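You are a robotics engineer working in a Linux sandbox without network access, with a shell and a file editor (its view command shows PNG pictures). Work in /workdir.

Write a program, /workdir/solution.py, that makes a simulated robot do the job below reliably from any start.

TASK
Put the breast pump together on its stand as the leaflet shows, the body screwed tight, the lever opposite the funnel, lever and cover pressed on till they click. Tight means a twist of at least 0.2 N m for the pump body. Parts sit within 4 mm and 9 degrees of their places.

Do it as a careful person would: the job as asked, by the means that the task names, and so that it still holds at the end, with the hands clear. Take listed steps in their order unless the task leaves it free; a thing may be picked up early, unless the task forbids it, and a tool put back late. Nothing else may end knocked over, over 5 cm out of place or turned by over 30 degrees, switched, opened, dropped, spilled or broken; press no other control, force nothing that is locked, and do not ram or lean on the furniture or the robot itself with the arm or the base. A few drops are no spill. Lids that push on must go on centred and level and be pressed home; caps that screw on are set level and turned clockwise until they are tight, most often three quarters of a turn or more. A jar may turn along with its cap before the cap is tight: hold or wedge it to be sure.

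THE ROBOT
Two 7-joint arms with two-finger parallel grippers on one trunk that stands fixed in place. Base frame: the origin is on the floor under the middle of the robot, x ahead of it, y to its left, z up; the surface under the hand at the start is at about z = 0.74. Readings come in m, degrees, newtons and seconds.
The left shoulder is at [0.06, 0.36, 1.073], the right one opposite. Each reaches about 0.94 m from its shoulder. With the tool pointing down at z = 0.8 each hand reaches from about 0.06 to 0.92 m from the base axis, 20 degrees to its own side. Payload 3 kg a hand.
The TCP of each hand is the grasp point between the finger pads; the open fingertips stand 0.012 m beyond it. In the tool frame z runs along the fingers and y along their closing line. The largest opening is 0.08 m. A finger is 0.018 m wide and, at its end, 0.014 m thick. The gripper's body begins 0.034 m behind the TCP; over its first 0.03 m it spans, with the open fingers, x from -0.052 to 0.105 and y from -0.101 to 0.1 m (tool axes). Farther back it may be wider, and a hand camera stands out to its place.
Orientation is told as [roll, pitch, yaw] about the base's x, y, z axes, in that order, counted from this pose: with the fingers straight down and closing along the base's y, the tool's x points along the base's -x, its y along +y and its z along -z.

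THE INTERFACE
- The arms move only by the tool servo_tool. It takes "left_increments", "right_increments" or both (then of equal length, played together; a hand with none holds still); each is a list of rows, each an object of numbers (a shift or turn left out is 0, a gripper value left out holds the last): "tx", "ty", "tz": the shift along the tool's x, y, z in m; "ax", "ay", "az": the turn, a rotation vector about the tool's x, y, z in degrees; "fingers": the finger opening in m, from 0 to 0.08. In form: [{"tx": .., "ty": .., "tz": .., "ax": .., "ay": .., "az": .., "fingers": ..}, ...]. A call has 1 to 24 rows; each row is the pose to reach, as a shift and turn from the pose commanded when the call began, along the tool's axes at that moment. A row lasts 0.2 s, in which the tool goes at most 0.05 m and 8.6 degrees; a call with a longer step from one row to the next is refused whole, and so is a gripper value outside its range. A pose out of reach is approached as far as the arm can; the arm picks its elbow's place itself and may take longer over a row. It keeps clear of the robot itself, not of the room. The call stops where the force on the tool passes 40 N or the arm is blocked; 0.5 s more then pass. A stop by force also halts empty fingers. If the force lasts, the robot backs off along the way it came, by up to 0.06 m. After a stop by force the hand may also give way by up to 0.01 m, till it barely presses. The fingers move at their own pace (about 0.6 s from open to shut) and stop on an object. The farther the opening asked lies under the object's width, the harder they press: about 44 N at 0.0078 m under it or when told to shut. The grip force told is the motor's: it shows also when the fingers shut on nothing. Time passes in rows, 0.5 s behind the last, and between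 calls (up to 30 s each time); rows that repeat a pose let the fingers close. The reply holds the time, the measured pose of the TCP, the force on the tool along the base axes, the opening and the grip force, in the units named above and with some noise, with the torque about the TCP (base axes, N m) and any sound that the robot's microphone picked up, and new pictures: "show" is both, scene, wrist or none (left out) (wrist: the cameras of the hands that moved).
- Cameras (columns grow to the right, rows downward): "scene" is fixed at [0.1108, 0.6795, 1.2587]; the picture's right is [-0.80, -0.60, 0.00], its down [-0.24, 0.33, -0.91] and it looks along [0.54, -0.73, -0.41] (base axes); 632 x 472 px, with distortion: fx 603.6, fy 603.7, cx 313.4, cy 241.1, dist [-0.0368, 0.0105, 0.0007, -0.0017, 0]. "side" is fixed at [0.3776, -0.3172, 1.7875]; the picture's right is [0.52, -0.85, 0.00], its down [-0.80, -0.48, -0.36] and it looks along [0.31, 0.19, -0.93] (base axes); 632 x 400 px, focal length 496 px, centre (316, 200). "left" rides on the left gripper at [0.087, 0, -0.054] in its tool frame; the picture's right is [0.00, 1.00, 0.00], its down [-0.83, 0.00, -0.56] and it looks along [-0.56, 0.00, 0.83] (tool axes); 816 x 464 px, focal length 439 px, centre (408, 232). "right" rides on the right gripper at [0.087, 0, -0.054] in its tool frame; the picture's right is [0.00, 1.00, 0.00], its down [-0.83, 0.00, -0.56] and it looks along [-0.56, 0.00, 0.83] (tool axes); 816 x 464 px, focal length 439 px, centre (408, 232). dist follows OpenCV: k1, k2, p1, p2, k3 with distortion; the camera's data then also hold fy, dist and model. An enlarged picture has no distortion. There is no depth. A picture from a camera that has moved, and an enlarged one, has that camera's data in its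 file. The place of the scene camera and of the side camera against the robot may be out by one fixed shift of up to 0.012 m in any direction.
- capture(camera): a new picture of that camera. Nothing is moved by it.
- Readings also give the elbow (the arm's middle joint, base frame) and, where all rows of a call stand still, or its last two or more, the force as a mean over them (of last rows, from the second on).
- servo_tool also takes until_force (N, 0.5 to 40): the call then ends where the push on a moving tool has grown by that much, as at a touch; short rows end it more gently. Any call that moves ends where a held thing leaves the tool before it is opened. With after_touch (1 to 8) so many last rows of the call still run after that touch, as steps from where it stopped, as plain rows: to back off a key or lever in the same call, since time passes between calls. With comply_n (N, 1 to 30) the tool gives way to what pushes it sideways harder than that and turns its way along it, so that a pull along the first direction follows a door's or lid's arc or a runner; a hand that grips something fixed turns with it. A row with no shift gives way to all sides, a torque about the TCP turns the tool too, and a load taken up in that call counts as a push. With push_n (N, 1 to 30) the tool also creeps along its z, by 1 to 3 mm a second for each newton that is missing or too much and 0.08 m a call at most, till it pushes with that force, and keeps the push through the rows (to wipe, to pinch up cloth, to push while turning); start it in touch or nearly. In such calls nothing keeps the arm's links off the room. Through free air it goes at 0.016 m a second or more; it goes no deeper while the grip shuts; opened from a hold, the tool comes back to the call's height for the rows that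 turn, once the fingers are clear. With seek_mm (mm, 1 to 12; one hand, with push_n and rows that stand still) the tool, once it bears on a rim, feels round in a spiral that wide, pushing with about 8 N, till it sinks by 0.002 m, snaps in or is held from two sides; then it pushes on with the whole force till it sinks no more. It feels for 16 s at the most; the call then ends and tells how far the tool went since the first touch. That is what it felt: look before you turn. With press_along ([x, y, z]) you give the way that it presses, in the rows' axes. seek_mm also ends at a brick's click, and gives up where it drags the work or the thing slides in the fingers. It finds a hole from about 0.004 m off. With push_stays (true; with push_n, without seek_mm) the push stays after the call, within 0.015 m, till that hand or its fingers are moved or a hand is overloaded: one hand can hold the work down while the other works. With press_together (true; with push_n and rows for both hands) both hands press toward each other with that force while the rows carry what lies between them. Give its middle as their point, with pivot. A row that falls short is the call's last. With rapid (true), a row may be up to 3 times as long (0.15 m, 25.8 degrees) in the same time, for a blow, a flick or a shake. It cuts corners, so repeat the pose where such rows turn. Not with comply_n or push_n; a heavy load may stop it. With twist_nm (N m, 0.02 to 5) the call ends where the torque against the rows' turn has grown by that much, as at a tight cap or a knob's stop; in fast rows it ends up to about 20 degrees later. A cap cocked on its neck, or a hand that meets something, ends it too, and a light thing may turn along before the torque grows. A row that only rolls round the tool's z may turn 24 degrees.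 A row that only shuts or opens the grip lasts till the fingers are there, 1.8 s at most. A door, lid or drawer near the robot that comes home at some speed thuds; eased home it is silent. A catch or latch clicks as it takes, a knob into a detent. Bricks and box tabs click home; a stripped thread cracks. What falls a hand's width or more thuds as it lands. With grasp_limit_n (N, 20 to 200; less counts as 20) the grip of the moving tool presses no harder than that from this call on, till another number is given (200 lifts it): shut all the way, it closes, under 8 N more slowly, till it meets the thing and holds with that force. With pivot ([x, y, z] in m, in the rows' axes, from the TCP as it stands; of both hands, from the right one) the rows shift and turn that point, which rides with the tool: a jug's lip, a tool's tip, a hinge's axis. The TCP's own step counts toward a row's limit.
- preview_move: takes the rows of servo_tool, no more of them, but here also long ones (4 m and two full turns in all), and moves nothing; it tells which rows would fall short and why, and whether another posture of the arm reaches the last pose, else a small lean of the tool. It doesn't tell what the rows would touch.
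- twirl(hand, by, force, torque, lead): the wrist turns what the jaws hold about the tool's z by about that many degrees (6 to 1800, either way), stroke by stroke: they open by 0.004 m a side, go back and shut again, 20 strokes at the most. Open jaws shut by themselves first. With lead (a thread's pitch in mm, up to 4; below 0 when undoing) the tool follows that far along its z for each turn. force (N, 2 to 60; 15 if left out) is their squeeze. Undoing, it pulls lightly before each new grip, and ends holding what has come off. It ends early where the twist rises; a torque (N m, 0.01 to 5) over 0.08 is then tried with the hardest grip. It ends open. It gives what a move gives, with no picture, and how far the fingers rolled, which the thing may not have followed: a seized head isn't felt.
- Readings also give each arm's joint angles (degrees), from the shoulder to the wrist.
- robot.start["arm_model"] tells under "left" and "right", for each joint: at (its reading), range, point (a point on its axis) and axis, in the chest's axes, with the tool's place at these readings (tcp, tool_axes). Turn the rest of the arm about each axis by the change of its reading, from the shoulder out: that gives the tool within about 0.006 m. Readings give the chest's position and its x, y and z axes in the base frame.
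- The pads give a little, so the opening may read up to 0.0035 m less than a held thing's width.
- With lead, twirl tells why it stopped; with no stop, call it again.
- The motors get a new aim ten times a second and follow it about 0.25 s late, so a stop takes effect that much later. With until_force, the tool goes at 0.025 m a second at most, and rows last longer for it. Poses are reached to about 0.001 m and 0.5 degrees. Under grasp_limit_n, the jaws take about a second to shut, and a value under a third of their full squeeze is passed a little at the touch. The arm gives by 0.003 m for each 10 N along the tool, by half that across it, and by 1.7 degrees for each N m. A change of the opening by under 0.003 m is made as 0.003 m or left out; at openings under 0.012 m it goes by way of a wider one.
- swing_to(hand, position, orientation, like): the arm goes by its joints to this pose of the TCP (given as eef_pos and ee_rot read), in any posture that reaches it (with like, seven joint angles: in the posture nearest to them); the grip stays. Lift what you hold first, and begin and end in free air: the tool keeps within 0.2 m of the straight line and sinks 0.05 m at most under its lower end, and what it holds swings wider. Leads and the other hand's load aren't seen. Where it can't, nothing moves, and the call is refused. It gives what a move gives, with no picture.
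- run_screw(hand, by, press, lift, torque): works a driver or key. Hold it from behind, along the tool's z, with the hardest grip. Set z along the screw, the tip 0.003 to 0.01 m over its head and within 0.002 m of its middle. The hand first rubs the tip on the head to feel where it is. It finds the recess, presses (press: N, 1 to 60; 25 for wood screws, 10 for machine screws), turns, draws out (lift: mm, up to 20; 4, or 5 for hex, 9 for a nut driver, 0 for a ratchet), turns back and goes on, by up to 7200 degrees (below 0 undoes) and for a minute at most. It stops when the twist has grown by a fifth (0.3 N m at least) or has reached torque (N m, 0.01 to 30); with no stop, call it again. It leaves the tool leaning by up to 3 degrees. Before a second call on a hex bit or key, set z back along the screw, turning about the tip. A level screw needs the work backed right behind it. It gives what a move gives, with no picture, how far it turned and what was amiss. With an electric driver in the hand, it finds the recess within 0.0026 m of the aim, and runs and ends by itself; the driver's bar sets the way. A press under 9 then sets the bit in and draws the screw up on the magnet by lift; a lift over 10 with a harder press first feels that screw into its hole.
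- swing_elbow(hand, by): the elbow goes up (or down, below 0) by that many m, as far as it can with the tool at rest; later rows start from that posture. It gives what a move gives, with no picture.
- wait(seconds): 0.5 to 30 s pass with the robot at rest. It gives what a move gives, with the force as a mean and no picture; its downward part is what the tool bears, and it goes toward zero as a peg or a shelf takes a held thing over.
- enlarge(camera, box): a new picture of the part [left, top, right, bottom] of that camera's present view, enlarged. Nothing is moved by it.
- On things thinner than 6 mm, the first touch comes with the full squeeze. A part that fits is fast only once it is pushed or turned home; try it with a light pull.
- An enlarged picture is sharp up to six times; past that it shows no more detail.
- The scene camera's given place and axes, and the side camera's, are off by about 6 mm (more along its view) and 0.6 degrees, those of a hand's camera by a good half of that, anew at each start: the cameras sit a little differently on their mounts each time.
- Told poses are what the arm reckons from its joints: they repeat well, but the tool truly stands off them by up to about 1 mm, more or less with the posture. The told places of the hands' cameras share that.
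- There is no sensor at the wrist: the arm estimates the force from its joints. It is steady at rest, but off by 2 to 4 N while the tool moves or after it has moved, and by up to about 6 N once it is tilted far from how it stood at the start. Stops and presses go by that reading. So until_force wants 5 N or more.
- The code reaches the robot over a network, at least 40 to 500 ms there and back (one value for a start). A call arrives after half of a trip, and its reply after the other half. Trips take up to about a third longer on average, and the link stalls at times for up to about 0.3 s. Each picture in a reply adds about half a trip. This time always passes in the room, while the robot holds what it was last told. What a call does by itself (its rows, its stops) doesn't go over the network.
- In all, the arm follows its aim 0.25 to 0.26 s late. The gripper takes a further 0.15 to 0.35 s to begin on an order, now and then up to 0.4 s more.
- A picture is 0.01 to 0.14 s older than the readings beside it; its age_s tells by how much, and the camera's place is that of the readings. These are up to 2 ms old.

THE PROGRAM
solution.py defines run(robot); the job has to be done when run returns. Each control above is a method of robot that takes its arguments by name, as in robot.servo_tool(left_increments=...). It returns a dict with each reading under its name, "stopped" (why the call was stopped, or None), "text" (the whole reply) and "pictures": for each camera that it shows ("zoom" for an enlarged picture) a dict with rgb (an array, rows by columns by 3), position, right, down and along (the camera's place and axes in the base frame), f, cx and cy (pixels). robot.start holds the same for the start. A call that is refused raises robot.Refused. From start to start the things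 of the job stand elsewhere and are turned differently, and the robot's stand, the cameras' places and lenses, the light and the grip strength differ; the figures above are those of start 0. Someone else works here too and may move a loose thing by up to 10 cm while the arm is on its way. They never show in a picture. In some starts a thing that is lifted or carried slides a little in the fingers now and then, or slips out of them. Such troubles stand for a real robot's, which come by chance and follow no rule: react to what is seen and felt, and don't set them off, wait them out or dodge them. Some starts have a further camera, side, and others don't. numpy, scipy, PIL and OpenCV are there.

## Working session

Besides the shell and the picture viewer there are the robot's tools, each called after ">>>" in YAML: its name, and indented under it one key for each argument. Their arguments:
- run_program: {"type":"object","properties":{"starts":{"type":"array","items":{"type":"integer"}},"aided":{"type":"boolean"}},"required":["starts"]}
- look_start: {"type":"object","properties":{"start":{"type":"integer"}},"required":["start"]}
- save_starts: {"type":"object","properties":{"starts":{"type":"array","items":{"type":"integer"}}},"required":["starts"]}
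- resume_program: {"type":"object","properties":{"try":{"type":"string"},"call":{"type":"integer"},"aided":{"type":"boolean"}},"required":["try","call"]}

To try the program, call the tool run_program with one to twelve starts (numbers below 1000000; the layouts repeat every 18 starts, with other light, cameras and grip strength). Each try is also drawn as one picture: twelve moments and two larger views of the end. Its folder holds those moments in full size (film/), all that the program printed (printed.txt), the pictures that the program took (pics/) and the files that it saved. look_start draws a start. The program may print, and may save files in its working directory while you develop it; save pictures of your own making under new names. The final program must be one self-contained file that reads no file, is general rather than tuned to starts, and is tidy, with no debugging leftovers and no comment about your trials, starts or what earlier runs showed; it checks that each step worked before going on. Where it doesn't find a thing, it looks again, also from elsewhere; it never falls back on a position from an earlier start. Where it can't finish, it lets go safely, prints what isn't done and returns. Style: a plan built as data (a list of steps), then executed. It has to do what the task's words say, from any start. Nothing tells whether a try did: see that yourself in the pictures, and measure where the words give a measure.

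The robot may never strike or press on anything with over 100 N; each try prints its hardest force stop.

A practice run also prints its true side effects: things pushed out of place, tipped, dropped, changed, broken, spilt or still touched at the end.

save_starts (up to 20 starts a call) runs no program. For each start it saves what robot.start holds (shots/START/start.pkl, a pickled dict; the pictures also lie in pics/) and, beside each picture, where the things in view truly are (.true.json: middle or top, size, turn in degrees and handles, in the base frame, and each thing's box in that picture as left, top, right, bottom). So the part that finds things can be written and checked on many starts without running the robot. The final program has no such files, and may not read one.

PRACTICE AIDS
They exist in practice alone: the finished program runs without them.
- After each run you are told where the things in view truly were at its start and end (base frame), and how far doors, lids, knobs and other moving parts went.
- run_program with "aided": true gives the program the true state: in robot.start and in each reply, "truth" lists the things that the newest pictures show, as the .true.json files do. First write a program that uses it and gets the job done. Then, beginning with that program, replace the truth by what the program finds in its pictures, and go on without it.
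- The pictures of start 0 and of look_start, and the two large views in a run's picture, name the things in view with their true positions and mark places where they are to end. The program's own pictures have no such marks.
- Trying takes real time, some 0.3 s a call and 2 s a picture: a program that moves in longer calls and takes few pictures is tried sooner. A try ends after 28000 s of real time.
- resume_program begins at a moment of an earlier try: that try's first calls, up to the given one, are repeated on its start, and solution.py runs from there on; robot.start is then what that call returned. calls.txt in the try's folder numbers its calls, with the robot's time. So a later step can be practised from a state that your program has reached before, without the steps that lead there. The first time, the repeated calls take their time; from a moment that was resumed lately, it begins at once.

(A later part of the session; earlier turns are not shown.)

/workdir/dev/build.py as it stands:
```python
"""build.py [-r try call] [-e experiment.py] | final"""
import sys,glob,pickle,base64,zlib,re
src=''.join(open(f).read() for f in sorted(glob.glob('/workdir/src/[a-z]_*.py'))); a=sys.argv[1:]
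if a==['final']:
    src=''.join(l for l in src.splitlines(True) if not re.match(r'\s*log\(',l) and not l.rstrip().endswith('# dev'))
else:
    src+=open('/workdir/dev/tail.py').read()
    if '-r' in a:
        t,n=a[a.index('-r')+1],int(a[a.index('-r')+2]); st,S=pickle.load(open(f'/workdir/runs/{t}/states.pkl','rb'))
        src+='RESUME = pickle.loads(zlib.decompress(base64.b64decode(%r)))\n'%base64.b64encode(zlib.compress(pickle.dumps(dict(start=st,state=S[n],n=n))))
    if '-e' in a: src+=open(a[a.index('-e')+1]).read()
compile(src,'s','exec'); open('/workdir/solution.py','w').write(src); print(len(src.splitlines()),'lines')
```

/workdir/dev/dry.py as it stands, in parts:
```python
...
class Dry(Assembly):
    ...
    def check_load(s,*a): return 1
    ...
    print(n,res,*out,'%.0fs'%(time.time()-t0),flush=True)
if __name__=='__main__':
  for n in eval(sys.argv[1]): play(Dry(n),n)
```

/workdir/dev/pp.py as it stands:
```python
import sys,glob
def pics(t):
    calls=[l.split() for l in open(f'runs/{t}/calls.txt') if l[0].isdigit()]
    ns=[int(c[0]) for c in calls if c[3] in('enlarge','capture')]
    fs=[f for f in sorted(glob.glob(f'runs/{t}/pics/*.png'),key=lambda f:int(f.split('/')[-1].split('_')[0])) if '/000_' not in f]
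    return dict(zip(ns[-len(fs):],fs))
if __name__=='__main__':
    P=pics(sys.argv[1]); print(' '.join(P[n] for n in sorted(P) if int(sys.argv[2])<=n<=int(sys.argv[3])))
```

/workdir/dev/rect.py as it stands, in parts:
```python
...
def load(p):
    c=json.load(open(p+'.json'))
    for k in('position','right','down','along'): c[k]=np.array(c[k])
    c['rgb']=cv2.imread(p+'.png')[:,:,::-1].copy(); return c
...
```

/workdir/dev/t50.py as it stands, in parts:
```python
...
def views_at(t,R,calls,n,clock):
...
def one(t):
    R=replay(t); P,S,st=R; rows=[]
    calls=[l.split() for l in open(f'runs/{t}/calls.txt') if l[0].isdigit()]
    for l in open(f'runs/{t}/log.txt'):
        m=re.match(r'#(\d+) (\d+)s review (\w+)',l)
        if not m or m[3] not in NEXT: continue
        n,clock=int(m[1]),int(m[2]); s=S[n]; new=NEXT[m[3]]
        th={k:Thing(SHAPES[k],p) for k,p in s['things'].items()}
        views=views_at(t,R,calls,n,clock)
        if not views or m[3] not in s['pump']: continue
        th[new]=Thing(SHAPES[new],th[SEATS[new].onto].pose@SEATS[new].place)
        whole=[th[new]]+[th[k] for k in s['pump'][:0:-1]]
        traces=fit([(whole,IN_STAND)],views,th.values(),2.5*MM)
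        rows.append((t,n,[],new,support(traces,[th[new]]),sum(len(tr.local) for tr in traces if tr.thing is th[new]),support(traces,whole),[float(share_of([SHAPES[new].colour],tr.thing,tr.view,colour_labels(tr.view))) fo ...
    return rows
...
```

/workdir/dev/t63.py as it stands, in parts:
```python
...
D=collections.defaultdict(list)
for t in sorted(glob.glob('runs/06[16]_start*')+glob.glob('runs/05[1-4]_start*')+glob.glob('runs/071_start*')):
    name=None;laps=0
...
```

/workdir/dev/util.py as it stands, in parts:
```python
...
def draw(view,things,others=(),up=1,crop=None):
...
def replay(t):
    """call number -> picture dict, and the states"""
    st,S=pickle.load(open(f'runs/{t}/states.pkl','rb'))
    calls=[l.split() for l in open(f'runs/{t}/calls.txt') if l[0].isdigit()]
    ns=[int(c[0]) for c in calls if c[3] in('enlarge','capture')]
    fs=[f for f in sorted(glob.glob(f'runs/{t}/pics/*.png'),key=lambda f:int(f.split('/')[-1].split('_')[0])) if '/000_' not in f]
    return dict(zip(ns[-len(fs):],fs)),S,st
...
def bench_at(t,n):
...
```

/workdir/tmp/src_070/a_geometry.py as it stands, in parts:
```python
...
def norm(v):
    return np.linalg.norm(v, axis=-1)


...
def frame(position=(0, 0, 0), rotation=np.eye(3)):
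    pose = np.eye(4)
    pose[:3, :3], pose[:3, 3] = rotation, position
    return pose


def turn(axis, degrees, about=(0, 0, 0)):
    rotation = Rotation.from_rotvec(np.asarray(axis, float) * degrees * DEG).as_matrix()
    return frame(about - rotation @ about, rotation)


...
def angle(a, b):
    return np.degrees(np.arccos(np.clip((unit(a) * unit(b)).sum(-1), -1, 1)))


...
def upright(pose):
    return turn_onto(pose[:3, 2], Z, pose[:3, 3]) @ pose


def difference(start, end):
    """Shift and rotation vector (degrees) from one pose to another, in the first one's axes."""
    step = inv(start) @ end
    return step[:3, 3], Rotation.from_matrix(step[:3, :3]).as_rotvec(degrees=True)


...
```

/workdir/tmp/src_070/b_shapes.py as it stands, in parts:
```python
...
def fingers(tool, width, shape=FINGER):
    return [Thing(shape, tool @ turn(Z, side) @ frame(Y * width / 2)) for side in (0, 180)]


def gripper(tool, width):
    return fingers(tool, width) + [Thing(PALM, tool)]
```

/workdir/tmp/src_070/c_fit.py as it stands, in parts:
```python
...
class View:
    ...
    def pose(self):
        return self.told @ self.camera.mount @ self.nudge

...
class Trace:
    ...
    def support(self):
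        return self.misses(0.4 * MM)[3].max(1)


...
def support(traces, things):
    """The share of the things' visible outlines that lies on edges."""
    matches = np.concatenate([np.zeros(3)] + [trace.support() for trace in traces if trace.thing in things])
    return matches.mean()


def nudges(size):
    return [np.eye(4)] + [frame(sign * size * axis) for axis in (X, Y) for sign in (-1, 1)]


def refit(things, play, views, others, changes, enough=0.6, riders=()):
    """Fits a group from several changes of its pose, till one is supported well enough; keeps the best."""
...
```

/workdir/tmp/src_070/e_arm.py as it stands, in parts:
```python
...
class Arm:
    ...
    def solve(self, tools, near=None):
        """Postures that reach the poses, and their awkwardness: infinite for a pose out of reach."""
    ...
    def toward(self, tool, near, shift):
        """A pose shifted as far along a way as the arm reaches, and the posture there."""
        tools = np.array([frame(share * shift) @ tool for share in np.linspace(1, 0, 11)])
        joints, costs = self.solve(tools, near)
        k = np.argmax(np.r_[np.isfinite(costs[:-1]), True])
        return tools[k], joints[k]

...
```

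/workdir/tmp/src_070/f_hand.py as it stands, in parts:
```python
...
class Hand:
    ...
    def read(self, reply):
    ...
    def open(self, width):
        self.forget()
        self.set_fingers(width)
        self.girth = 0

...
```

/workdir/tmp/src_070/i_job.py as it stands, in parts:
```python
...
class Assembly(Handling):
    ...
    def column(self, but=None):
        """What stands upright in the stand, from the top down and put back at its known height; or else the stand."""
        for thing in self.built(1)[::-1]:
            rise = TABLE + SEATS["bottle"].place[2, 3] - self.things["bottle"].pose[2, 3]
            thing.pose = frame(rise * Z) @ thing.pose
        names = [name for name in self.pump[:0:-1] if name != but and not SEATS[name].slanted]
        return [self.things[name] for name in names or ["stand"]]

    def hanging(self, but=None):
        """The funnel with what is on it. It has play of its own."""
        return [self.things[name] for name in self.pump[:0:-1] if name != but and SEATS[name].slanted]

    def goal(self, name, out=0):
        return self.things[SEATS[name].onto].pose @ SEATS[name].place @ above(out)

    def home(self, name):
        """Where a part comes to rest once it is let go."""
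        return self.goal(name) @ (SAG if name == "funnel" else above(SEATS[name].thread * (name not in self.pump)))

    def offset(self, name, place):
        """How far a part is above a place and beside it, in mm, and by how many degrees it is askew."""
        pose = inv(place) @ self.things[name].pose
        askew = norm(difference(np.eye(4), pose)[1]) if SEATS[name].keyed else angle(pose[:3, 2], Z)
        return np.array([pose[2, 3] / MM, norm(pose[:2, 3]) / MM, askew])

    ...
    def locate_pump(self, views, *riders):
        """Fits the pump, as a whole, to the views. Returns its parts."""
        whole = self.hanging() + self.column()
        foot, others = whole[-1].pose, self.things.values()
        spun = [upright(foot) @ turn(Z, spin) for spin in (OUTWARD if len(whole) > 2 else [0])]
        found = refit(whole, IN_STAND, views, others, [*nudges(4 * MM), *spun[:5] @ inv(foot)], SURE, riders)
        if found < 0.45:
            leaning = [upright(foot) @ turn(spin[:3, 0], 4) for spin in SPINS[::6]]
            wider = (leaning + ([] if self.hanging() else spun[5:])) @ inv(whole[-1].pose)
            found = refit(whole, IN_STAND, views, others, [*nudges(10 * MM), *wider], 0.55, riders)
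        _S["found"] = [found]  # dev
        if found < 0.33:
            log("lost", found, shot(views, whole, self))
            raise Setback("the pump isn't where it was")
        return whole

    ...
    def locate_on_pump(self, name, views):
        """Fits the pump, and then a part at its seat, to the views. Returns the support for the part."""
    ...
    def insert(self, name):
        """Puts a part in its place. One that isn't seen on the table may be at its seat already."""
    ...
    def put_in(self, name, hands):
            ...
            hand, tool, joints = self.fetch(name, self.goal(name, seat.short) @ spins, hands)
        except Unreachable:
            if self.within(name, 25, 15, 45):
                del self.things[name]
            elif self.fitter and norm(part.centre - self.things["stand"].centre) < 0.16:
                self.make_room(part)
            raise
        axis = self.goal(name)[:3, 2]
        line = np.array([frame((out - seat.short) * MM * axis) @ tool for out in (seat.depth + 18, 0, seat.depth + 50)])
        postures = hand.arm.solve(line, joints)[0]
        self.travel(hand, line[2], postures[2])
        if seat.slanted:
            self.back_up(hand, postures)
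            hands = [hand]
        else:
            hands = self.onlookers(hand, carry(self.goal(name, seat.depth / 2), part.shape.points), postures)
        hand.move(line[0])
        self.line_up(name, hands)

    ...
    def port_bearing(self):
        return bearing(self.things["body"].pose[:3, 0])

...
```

```bash
cd /workdir && cat > dev/t64.py <<'EOF'
from dry import *
from pp import pics
t='071_start227'
n=int(next(l for l in open(f'runs/{t}/log.txt') if 'STEP insert cover' in l).split()[0][1:])
m=[int(l.split()[0][1:]) for l in open(f'runs/{t}/log.txt') if ' measure ' in l and int(l.split()[0][1:])>n][0]
j=bench_at(t,m); P=pics('070_start227')
fitter=j.fitter; brace=inv(j.things['bottle'].pose)@fitter.other.tool
def view(q,h,play=FIXED,blk=True):
    d=json.load(open(P[q][:-3]+'json')); d['rgb']=cv2.imread(P[q])[...,::-1].copy()
    v=View(d,h.camera,[],play); h.tool=v.told@inv(h.eye)
    v.blockers=fingers(h.tool,h.width if blk else 0.06)+(gripper(h.other.tool,h.other.width) if blk else [])
    return v
best=(0,)
V=[view(577,fitter,blk=False),view(578,fitter.other,POSTURE,blk=False)]
cover=fitter.load; cover.pose=frame((0,0,0))
whole=j.hanging()+j.column(); c=j.things['bottle'].pose[:3,3]
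ch=[frame((-.009+dx,-.007+dy,0))@turn(Z,a,c) for a in (-10,-5,0,-15,5) for dx in (0,.006) for dy in (0,.006)]
print(refit(whole,IN_STAND,V,j.things.values(),ch,0.9), j.things['bottle'].centre*1000,j.port_bearing())
j.things['stand'].pose=frame(np.r_[j.things['bottle'].pose[:2,3],TABLE])
j.pump=j.pump[:-1]; print(j.locate_on_pump('cushion',V),sol._S['found'],j.offset('cushion',j.home('cushion'))); j.pump.append('cushion')
ims=[draw(v,whole,j.things.values()) for v in V]
fitter.other.tool=j.things['bottle'].pose@brace
for q in (597,599,601):
    v=view(q,fitter); cover.pose=fitter.tool@fitter.hold
    j.check_load(fitter,[v]); was=j.things['funnel'].pose
    j.locate_pump([v]); print(q,sol._S['found'],(j.things['funnel'].pose-was)[:3,3]*1000,difference(was,j.things['funnel'].pose)[1],angle(j.things['bottle'].pose[:3,2],Z),j.port_bearing(), j.offset('cover',j.goal('cover',13)))
    ims.append(draw(v,whole+[cover],j.things.values()))
ims.append(ims[0]*0)
cv2.imwrite('tmp/a.png',np.vstack([np.hstack(ims[k:k+2]) for k in (0,2,4)])[...,::-1])
EOF
rm -f tmp/a.png; python3 dev/t64.py
```

```text
0.6775348700045858 [518.47 109.99 799.01] 38.812546518324694
0.82048819468279 [np.float64(0.6652142710400086), np.float64(0.6829871983808503), array([-0.26,  0.22,  2.09])] [0.46 1.08 0.67]
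597 [np.float64(0.6163691818780329)] [-7.36 -6.85  1.81] [-1.08 -2.62  0.84] 3.2495888456654187 38.76063141698612 [16.85 11.11  2.08]
599 [np.float64(0.592870616613521)] [ 0.08  1.3  -0.25] [-0.71  0.42  0.82] 2.9247391170908887 39.8533601935646 [-1.33  1.64  0.85]
601 [np.float64(0.631932016720396)] [-0.24 -0.04  0.46] [-0.18  0.02  0.12] 2.9231251937257228 40.07164894869999 [ 0.6  12.34  7.04]
```

View /workdir/tmp/a.png

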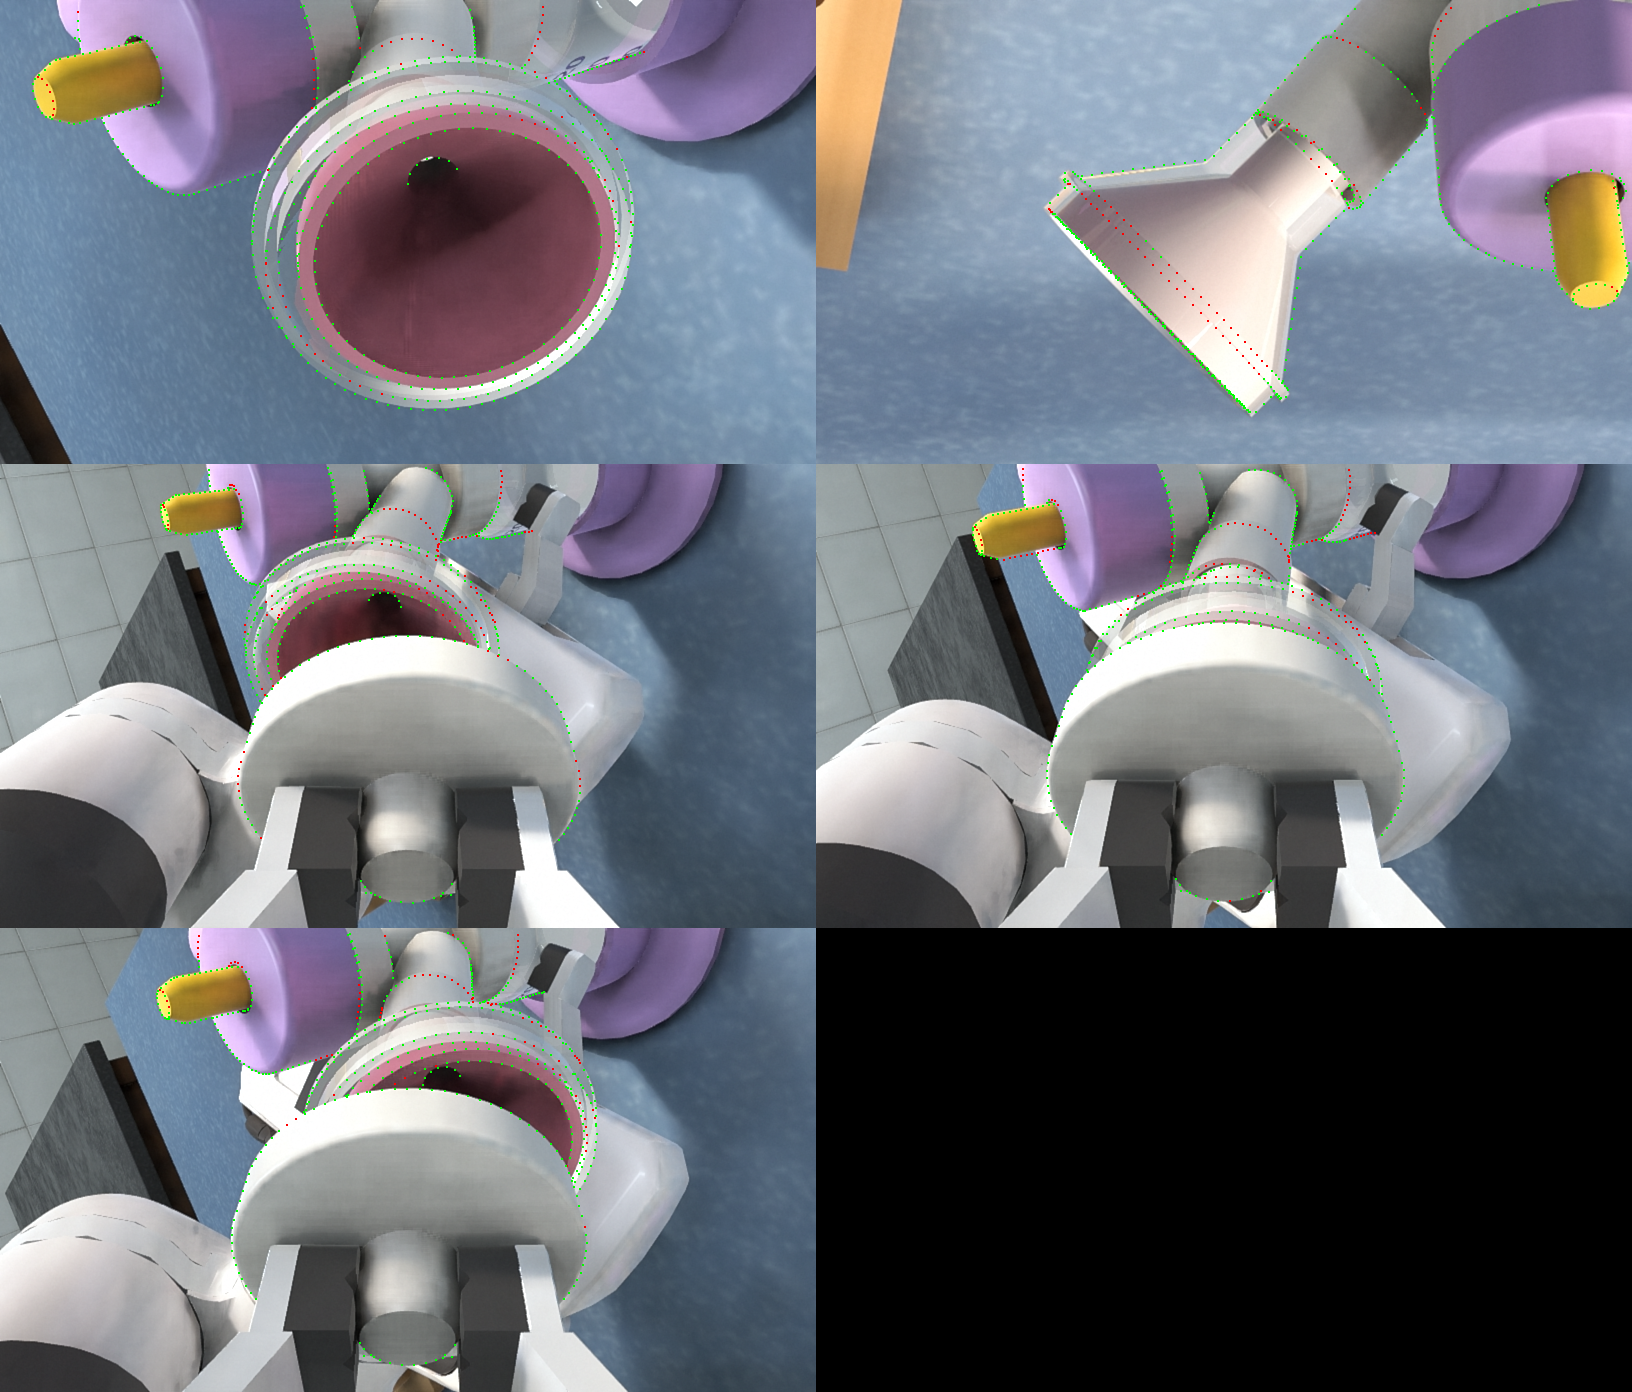

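```bash
cd /workdir && python3 - <<'EOF'
s=open('dev/t64.py').read()
s=s.replace("    j.locate_pump([v]); print(q,","""    foot=whole[-1].pose; keep=[x.pose for x in whole]
    for k,c in enumerate([*nudges(4*MM),*[upright(foot)@turn(Z,a)@inv(foot) for a in OUTWARD[:5]]]):
        for x,p in zip(whole,keep): x.pose=c@p
        tr=fit([(whole,IN_STAND)],[v],j.things.values(),6*MM)
        print('   ',k,round(support(tr,whole),3),sum(len(x.local) for x in tr),j.offset('cover',j.goal('cover',13)),round(angle(whole[-1].pose[:3,2],Z),1),round(j.port_bearing(),1))
    for x,p in zip(whole,keep): x.pose=p
    j.locate_pump([v]); print(q,""")
open('dev/t65.py','w').write(s)
EOF
python3 dev/t65.py
```

```text
0.6775348700045858 [518.47 109.99 799.01] 38.812546518324694
0.82048819468279 [np.float64(0.6652142710400086), np.float64(0.6829871983808503), array([-0.26,  0.22,  2.09])] [0.46 1.08 0.67]
    0 0.241 473 [11.29  1.24  2.82] 1.8 34.1
    1 0.398 476 [16.8   5.79  0.87] 1.1 37.5
    2 0.204 447 [8.27 5.22 1.58] 1.6 38.3
    3 0.268 480 [15.58  3.86  1.85] 1.7 38.5
    4 0.215 470 [10.78  2.12  1.62] 1.8 35.8
    5 0.234 470 [10.99  0.94  2.83] 1.6 33.9
    6 0.254 303 [ 8.69 20.9  12.36] 0.4 21.7
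    7 0.188 415 [ 8.22 20.45  6.51] 0.7 46.0
    8 0.235 284 [-1.62 47.65 26.86] 0.7 3.3
    9 0.186 319 [ 4.97 34.54 13.53] 0.5 54.5
597 [np.float64(0.6163691818780329)] [-7.36 -6.85  1.81] [-1.08 -2.62  0.84] 3.2495888456654187 38.76063141698612 [16.85 11.11  2.08]
    0 0.59 389 [-1.42  1.67  0.86] 2.9 39.9
    1 0.591 399 [-1.28  1.72  0.86] 2.9 39.9
    2 0.531 356 [-2.19  4.2   2.52] 2.8 35.9
    3 0.591 388 [-1.32  1.62  0.87] 2.9 39.8
    4 0.589 387 [-1.52  1.73  0.86] 2.9 39.9
    5 0.403 380 [-0.29  4.96  1.35] 1.6 38.9
    6 0.388 287 [-1.94 22.98 10.58] 1.4 26.1
    7 0.21 416 [-8.   21.39  9.6 ] 1.3 50.5
    8 0.315 253 [-12.38  35.53  21.44] 1.5 11.8
    9 0.247 329 [-8.5  32.46 15.56] 1.2 57.8
599 [np.float64(0.592870616613521)] [ 0.08  1.3  -0.25] [-0.71  0.42  0.82] 2.9247391170908887 39.8533601935646 [-1.33  1.64  0.85]
    0 0.631 447 [ 0.56 12.34  7.04] 2.9 40.1
    1 0.631 447 [ 0.57 12.34  7.05] 2.9 40.1
    2 0.514 454 [ 0.9  12.24  7.22] 2.2 39.1
    3 0.631 447 [ 0.6  12.34  7.06] 2.9 40.1
    4 0.632 446 [ 0.52 12.35  7.02] 2.9 40.1
    5 0.218 477 [-4.76 21.51  8.32] 0.5 37.6
    6 0.226 365 [-3.15 19.74 10.87] 0.8 22.1
    7 0.221 397 [-5.76 31.9  16.15] 1.7 50.0
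    8 0.277 236 [-6.53 31.95 19.09] 1.0 9.7
    9 0.215 309 [-11.23  44.63  22.6 ] 1.7 60.1
601 [np.float64(0.631932016720396)] [-0.24 -0.04  0.46] [-0.18  0.02  0.12] 2.9231251937257228 40.07164894869999 [ 0.6  12.34  7.04]
```

```bash
cd /workdir && cat > dev/t66.py <<'EOF'
"""locate_pump from a disturbed start, on logged slanted measures"""
from dry import *
from t50 import views_at
from multiprocessing import Pool
import re
def locate(self,views,thr,enough,polish):
    whole = self.hanging() + self.column()
    foot, others = whole[-1].pose, self.things.values()
    spun = [upright(foot) @ turn(Z, spin) for spin in (OUTWARD if len(whole) > 2 else [0])]
    found = refit(whole, IN_STAND, views, others, [*nudges(4 * MM), *spun[:5] @ inv(foot)], SURE)
    if found < thr:
        leaning = [upright(foot) @ turn(spin[:3, 0], 4) for spin in SPINS[::6]]
        wider = (leaning + ([] if self.hanging() else spun[5:])) @ inv(whole[-1].pose)
        found = refit(whole, IN_STAND, views, others, [*nudges(10 * MM), *wider], enough)
        if polish: found = refit(whole, IN_STAND, views, others, nudges(3 * MM), SURE)
    return found
VAR=[(.45,.55,0),(.55,.6,0),(.55,.6,1)]
def one(t):
    R=replay(t); rows=[]; name=None; dice=np.random.default_rng(int(t[-3:]))
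    calls=[l.split() for l in open(f'runs/{t}/calls.txt') if l[0].isdigit()]
    for l in open(f'runs/{t}/log.txt'):
        w=l.split()
        if w[2:3]==['STEP']: name=w[4]
        if w[2:3]==['measure'] and name in('cushion','cover'):
            n,clock=int(w[0][1:]),int(w[1][:-1]); j=bench_at(t,n); name0,name=name,None
            q=max(k for k in R[0] if k<=n); V=views_at(t,R,[c for c in calls if int(c[0])==q],n,clock-20)
            if not V: continue
            whole=j.hanging()+j.column(); keep=[x.pose for x in whole]; G=j.goal(name0)
            c=frame(np.r_[dice.normal(0,2*MM,2),0])@turn(turn(Z,dice.uniform(0,360))[:3,0],dice.uniform(1.5,3.5),keep[-1][:3,3])@turn(Z,dice.normal(0,2),keep[-1][:3,3])
            row=[]
            for v in VAR:
                for x,p in zip(whole,keep): x.pose=c@p
                t0=time.time(); f=locate(j,V,*v); row+=[round(f,2),round(norm((j.goal(name0)-G)[:3,3])*1000,1),round(time.time()-t0,1)]
            rows.append(row)
    return rows
if __name__=='__main__':
    ts=[d[5:] for d in sorted(glob.glob('runs/06[16]_start*')+glob.glob('runs/071_start*')+glob.glob('runs/054_start*'))]
    A=np.array(sum(Pool(2).map(one,ts),[])); print(len(A))
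    for k,v in enumerate(VAR): print(v,(A[:,3*k+1]>1.5).sum(),(A[:,3*k+1]>3).sum(),A[:,3*k+2].mean())
    print(A[A[:,1::3].max(1)>2])
EOF
time python3 dev/t66.py
```

```text
multiprocessing.pool.RemoteTraceback: 
"""
Traceback (most recent call last):
  File "/workdir/dev/t66.py", line 28, in one
    whole=j.hanging()+j.column(); keep=[x.pose for x in whole]; G=j.goal(name0)
                                                                  ~~~~~~^^^^^^^
  File "/workdir/tmp/sol.py", line 1753, in goal
    return self.things[SEATS[name].onto].pose @ SEATS[name].place @ above(out)
           ~~~~~~~~~~~^^^^^^^^^^^^^^^^^^
KeyError: 'funnel'
"""

The above exception was the direct cause of the following exception:

Traceback (most recent call last):
  File "/workdir/dev/t66.py", line 38, in <module>
    A=np.array(sum(Pool(2).map(one,ts),[])); print(len(A))
                   ~~~~~~~~~~~^^^^^^^^
KeyError: 'funnel'

real	3m23.375s
user	6m36.678s
sys	0m0.411s
```

```bash
cd /workdir && sed -i "s/if not V: continue/if not V or 'funnel' not in j.pump: continue/" dev/t66.py && time python3 dev/t66.py
```

```text
89
(0.45, 0.55, 0) 7 0 1.4617977528089887
(0.55, 0.6, 0) 2 0 1.7235955056179773
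(0.55, 0.6, 1) 0 0 1.9123595505617976
[[0.53 2.3  4.   0.53 2.3  3.8  0.63 0.6  4.8 ]
 [0.48 2.9  1.7  0.61 0.5  2.   0.61 0.5  3.  ]
 [0.48 2.9  1.7  0.63 0.9  2.   0.63 0.9  3.  ]
 [0.5  2.4  1.7  0.65 0.7  2.1  0.66 0.7  3.1 ]
 [0.47 2.8  1.7  0.55 1.4  4.   0.55 1.4  5.  ]
 [0.48 2.6  1.6  0.67 0.2  1.9  0.67 0.2  2.  ]]
real	4m10.524s
user	7m31.948s
sys	0m0.374s
```

```bash
cd /workdir && cat > dev/t67.py <<'EOF'
import glob,re,numpy as np,collections
D=collections.defaultdict(list)
for t in sorted(glob.glob('runs/06[16]_start*')+glob.glob('runs/05[1-4]_start*')+glob.glob('runs/071_start*')):
    for l in open(t+'/log.txt'):
        w=l.split()
        if w[2:3]==['STEP']: name=w[4]
        m=re.search(r's (measure|glance|review)[^(]*\(([\d.]+)',l)
        if m: D[m[1],name].append(float(m[2]))
for k,v in sorted(D.items()): print(k,len(v),np.percentile(v,[0,5,25,50]).round(2),round(np.mean(np.array(v)<.55),2))
EOF
python3 dev/t67.py
```

```text
('glance', 'body') 926 [0.46 0.61 0.66 0.68] 0.01
('measure', 'body') 237 [0.52 0.56 0.61 0.65] 0.03
('measure', 'bottle') 234 [0.62 0.66 0.69 0.71] 0.0
('measure', 'cover') 166 [0.46 0.55 0.6  0.64] 0.05
('measure', 'cushion') 251 [0.48 0.51 0.58 0.62] 0.15
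('measure', 'diaphragm') 234 [0.57 0.61 0.63 0.66] 0.0
('measure', 'funnel') 238 [0.53 0.59 0.63 0.66] 0.0
('measure', 'lever') 156 [0.51 0.62 0.64 0.66] 0.01
('measure', 'stem') 235 [0.59 0.61 0.64 0.66] 0.0
('measure', 'valve') 234 [0.61 0.66 0.71 0.74] 0.0
('review', 'body') 156 [0.47 0.58 0.66 0.68] 0.02
('review', 'bottle') 78 [0.65 0.67 0.7  0.72] 0.0
('review', 'cover') 94 [0.34 0.52 0.58 0.62] 0.1
('review', 'cushion') 87 [0.39 0.45 0.56 0.61] 0.22
('review', 'diaphragm') 78 [0.56 0.59 0.62 0.65] 0.0
('review', 'funnel') 92 [0.48 0.52 0.56 0.6 ] 0.18
('review', 'lever') 81 [0.56 0.57 0.62 0.65] 0.0
('review', 'stem') 78 [0.67 0.68 0.7  0.72] 0.0
('review', 'valve') 78 [0.58 0.62 0.66 0.7 ] 0.0
```

```bash
cd /workdir && cat > dev/p203.py <<'EOF'
import sys
sys.path.insert(0,'dev'); from ed import ed
ed('i', '''        if found < 0.45:
            leaning''', '''        if found < 0.55:
            leaning''', '''            found = refit(whole, IN_STAND, views, others, [*nudges(10 * MM), *wider], 0.55, riders)
''', '''            refit(whole, IN_STAND, views, others, [*nudges(10 * MM), *wider], riders=riders)
            found = refit(whole, IN_STAND, views, others, nudges(3 * MM), SURE, riders)
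''', '''        line = np.array([frame((out - seat.short) * MM * axis) @ tool for out in (seat.depth + 18, 0, seat.depth + 50)])
        postures = hand.arm.solve(line, joints)[0]
''', '''        outs = np.array([seat.depth + 18, 0, seat.depth + 50]) - seat.short
        line, postures = map(np.array, zip(*(hand.arm.toward(tool, joints, out * MM * axis) for out in outs)))
''')
EOF
python3 dev/p203.py; cat runs/05[1-4]_start*/printed.txt runs/06[1679]_start*/printed.txt runs/07*_start*/printed.txt | sed -E 's/the (stand|bottle|valve|body|diaphragm|stem|lever|funnel|cushion|cover|post|block) /the X /; s/(left|right) //' | sort | uniq -c | sort -rn | head -30; sed -n 55,94p src/e_arm.py
```

```text
    113 The pump is put together.
     55 Setback: the X has slipped out of the fingers
     23 Setback: the hand didn't get hold of a part
     11 Setback: the X isn't where it was
      8 Setback: the X can't be reached
      6 Setback: the arm was stopped: out of reach
      6 Setback: no clear way for the arm
      5 Setback: the pump isn't where it was
      3 Setback: the X has come off the pump
      3 Setback: the X caught on its way in
      3 Setback: the X can't be lined up
      2 Setback: a place is out of the arm's reach
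      1 Setback: there is no room to hold the bottle
      1 Setback: the hand met something on its way to a part
      1 Setback: the X isn't on the pump
      1 Setback: the X has been moved
      1 Not done: straighten cover
        points, axes, tools = self.chain(joints)
        shoulder, bend, elbow, wrist = (points[:, k] for k in (0, 2, 3, 5))
        forearm = unit(axes[:, 4] * ((elbow - wrist) * axes[:, 4]).sum(1, keepdims=True))
        inward = -np.sign(self.points[0, 1]) * axes[:, 5]
        return np.stack([shoulder, (shoulder + bend) / 2, bend, elbow - 0.05 * axes[:, 3], elbow + 0.05 * axes[:, 3]]
                        + [wrist + along * forearm + aside * inward for along, aside, _ in self.FOREARM]
                        + [spot(tools, -back * Z) for back in (0.16, 0.2, 0.24)], 1)

    def gaps(self, joints, cloud):
        """For each posture, the least distance from the arm's links to a cloud of points."""
        return (cKDTree(cloud).query(self.spheres(joints))[0] - self.RADII).min(1)

    def solve(self, tools, near=None):
        """Postures that reach the poses, and their awkwardness: infinite for a pose out of reach."""
        joints = np.array(np.broadcast_to(EASY if near is None else near, (len(tools), 7)), float)
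        if not len(tools):
            return joints, np.zeros(0)
        if near is None:
            joints[:, 0] = bearing(spot(tools, -0.2 * Z) - self.points[0]) * np.sign(self.axes[0, 2])
        for lap in range(45 if near is None else 12):
            points, axes, now = self.chain(joints)
            swing = Rotation.from_matrix(tools[:, :3, :3] @ np.swapaxes(now[:, :3, :3], 1, 2)).as_rotvec()
            miss = np.c_[(tools - now)[:, :3, 3] / 0.3, swing]
            slopes = np.concatenate([np.cross(axes, now[:, None, :3, 3] - points) / 0.3, axes], axis=2)
            wish = (EASY - joints) * FUSS ** 2 * 1200 * DEG * (near is None and lap < 38)
            wish[:, 6] = 0
            rest = miss - np.einsum("nji,nj->ni", slopes, wish)
            pull = np.linalg.solve(np.swapaxes(slopes, 1, 2) @ slopes + 0.003 * np.eye(6), rest[..., None])
            step = (wish + (slopes @ pull)[..., 0]) / DEG
            step *= np.minimum(1, 20 / (np.abs(step).max(1, keepdims=True) + 1e-9))
            if near is None and lap < 3:
                step = np.outer((swing * axes[:, 6]).sum(1) / DEG, np.eye(7)[6])
            joints[:, :6] = np.clip(joints + step, self.low, self.high)[:, :6]
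            joints[:, 6] += step[:, 6]
            if near is None:
                joints[:, 6] = EASY[6] + wrap(joints[:, 6] - EASY[6])
        spare = np.minimum(joints - self.low, self.high - joints)
        cost = (((joints - EASY) * FUSS) ** 2).sum(1) + 2 * np.exp(-np.abs(spare) / 10).sum(1)
        return joints, np.where((norm(miss) < 0.004) & (spare[:, 6] >= 0), cost, np.inf)
```

```bash
cd /workdir && grep -c "no clear way\|be reached" runs/05[1-4]_start*/printed.txt runs/06[1679]_start*/printed.txt runs/07*_start*/printed.txt | grep -v ":0"; (python3 dev/dry.py 'range(0,18,2)' > tmp/d0.txt 2>&1 & python3 dev/dry.py 'range(1,18,2)' > tmp/d1.txt 2>&1; wait); cat tmp/d0.txt tmp/d1.txt | cut -c1-40 | tr '\n' ';'; python3 dev/build.py final && awk 'length>120' solution.py | head; grep -n "_S\b\|_S\[\|tru(\|shot(\|log(\"" solution.py | head; cp solution.py tmp/final_072.py; rm -rf tmp/src_072; cp -r src tmp/src_072
```

```text
runs/052_start138/printed.txt:1
runs/053_start157/printed.txt:5
runs/066_start190/printed.txt:8
0 ok [0.44 -0.04] sta:l1 bot:l0 val:r2 b;2 ok [0.49 0.1] bot:l0 val:l0 bod:l5 m s;4 ok [0.61 0.12] sta:l0 bot:r1 val:l1 bo;6 ok [0.5 -0.12] sta:l0 bot:l0 val:l1 bo;8 ok [0.48 0.05] bot:l1 val:r0 bod:l5 m ;10 ok [0.59 0.07] sta:l0 bot:l0 val:l0 b;12 ok [0.62 0.09] sta:l0 bot:l0 val:l0 b;14 ok [0.58 -0.15] sta:r1 bot:r0 val:l2 ;16 ok [0.39 0.03] sta:r1 bot:r0 val:r1 b;1 ok [0.45 -0.12] sta:l0 bot:l0 val:l1 b;3 ok [0.57 -0.13] sta:l0 bot:r0 val:r0 b;5 ok [0.41 -0.01] sta:l1 bot:r0 val:l1 b;7 ok [0.5 -0.13] sta:l0 bot:r0 val:l1 bo;9 ok [0.45 -0.02] sta:r1 bot:r2 val:l0 b;11 ok [0.52 0.11] sta:l0 bot:r0 val:l1 b;13 ok [0.39 0] sta:l1 bot:l1 val:l1 bod:;15 ok [0.65 -0.04] sta:r0 bot:r0 val:l0 ;17 ok [0.45 -0.14] sta:l0 bot:l0 val:l0 ;2211 lines
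```

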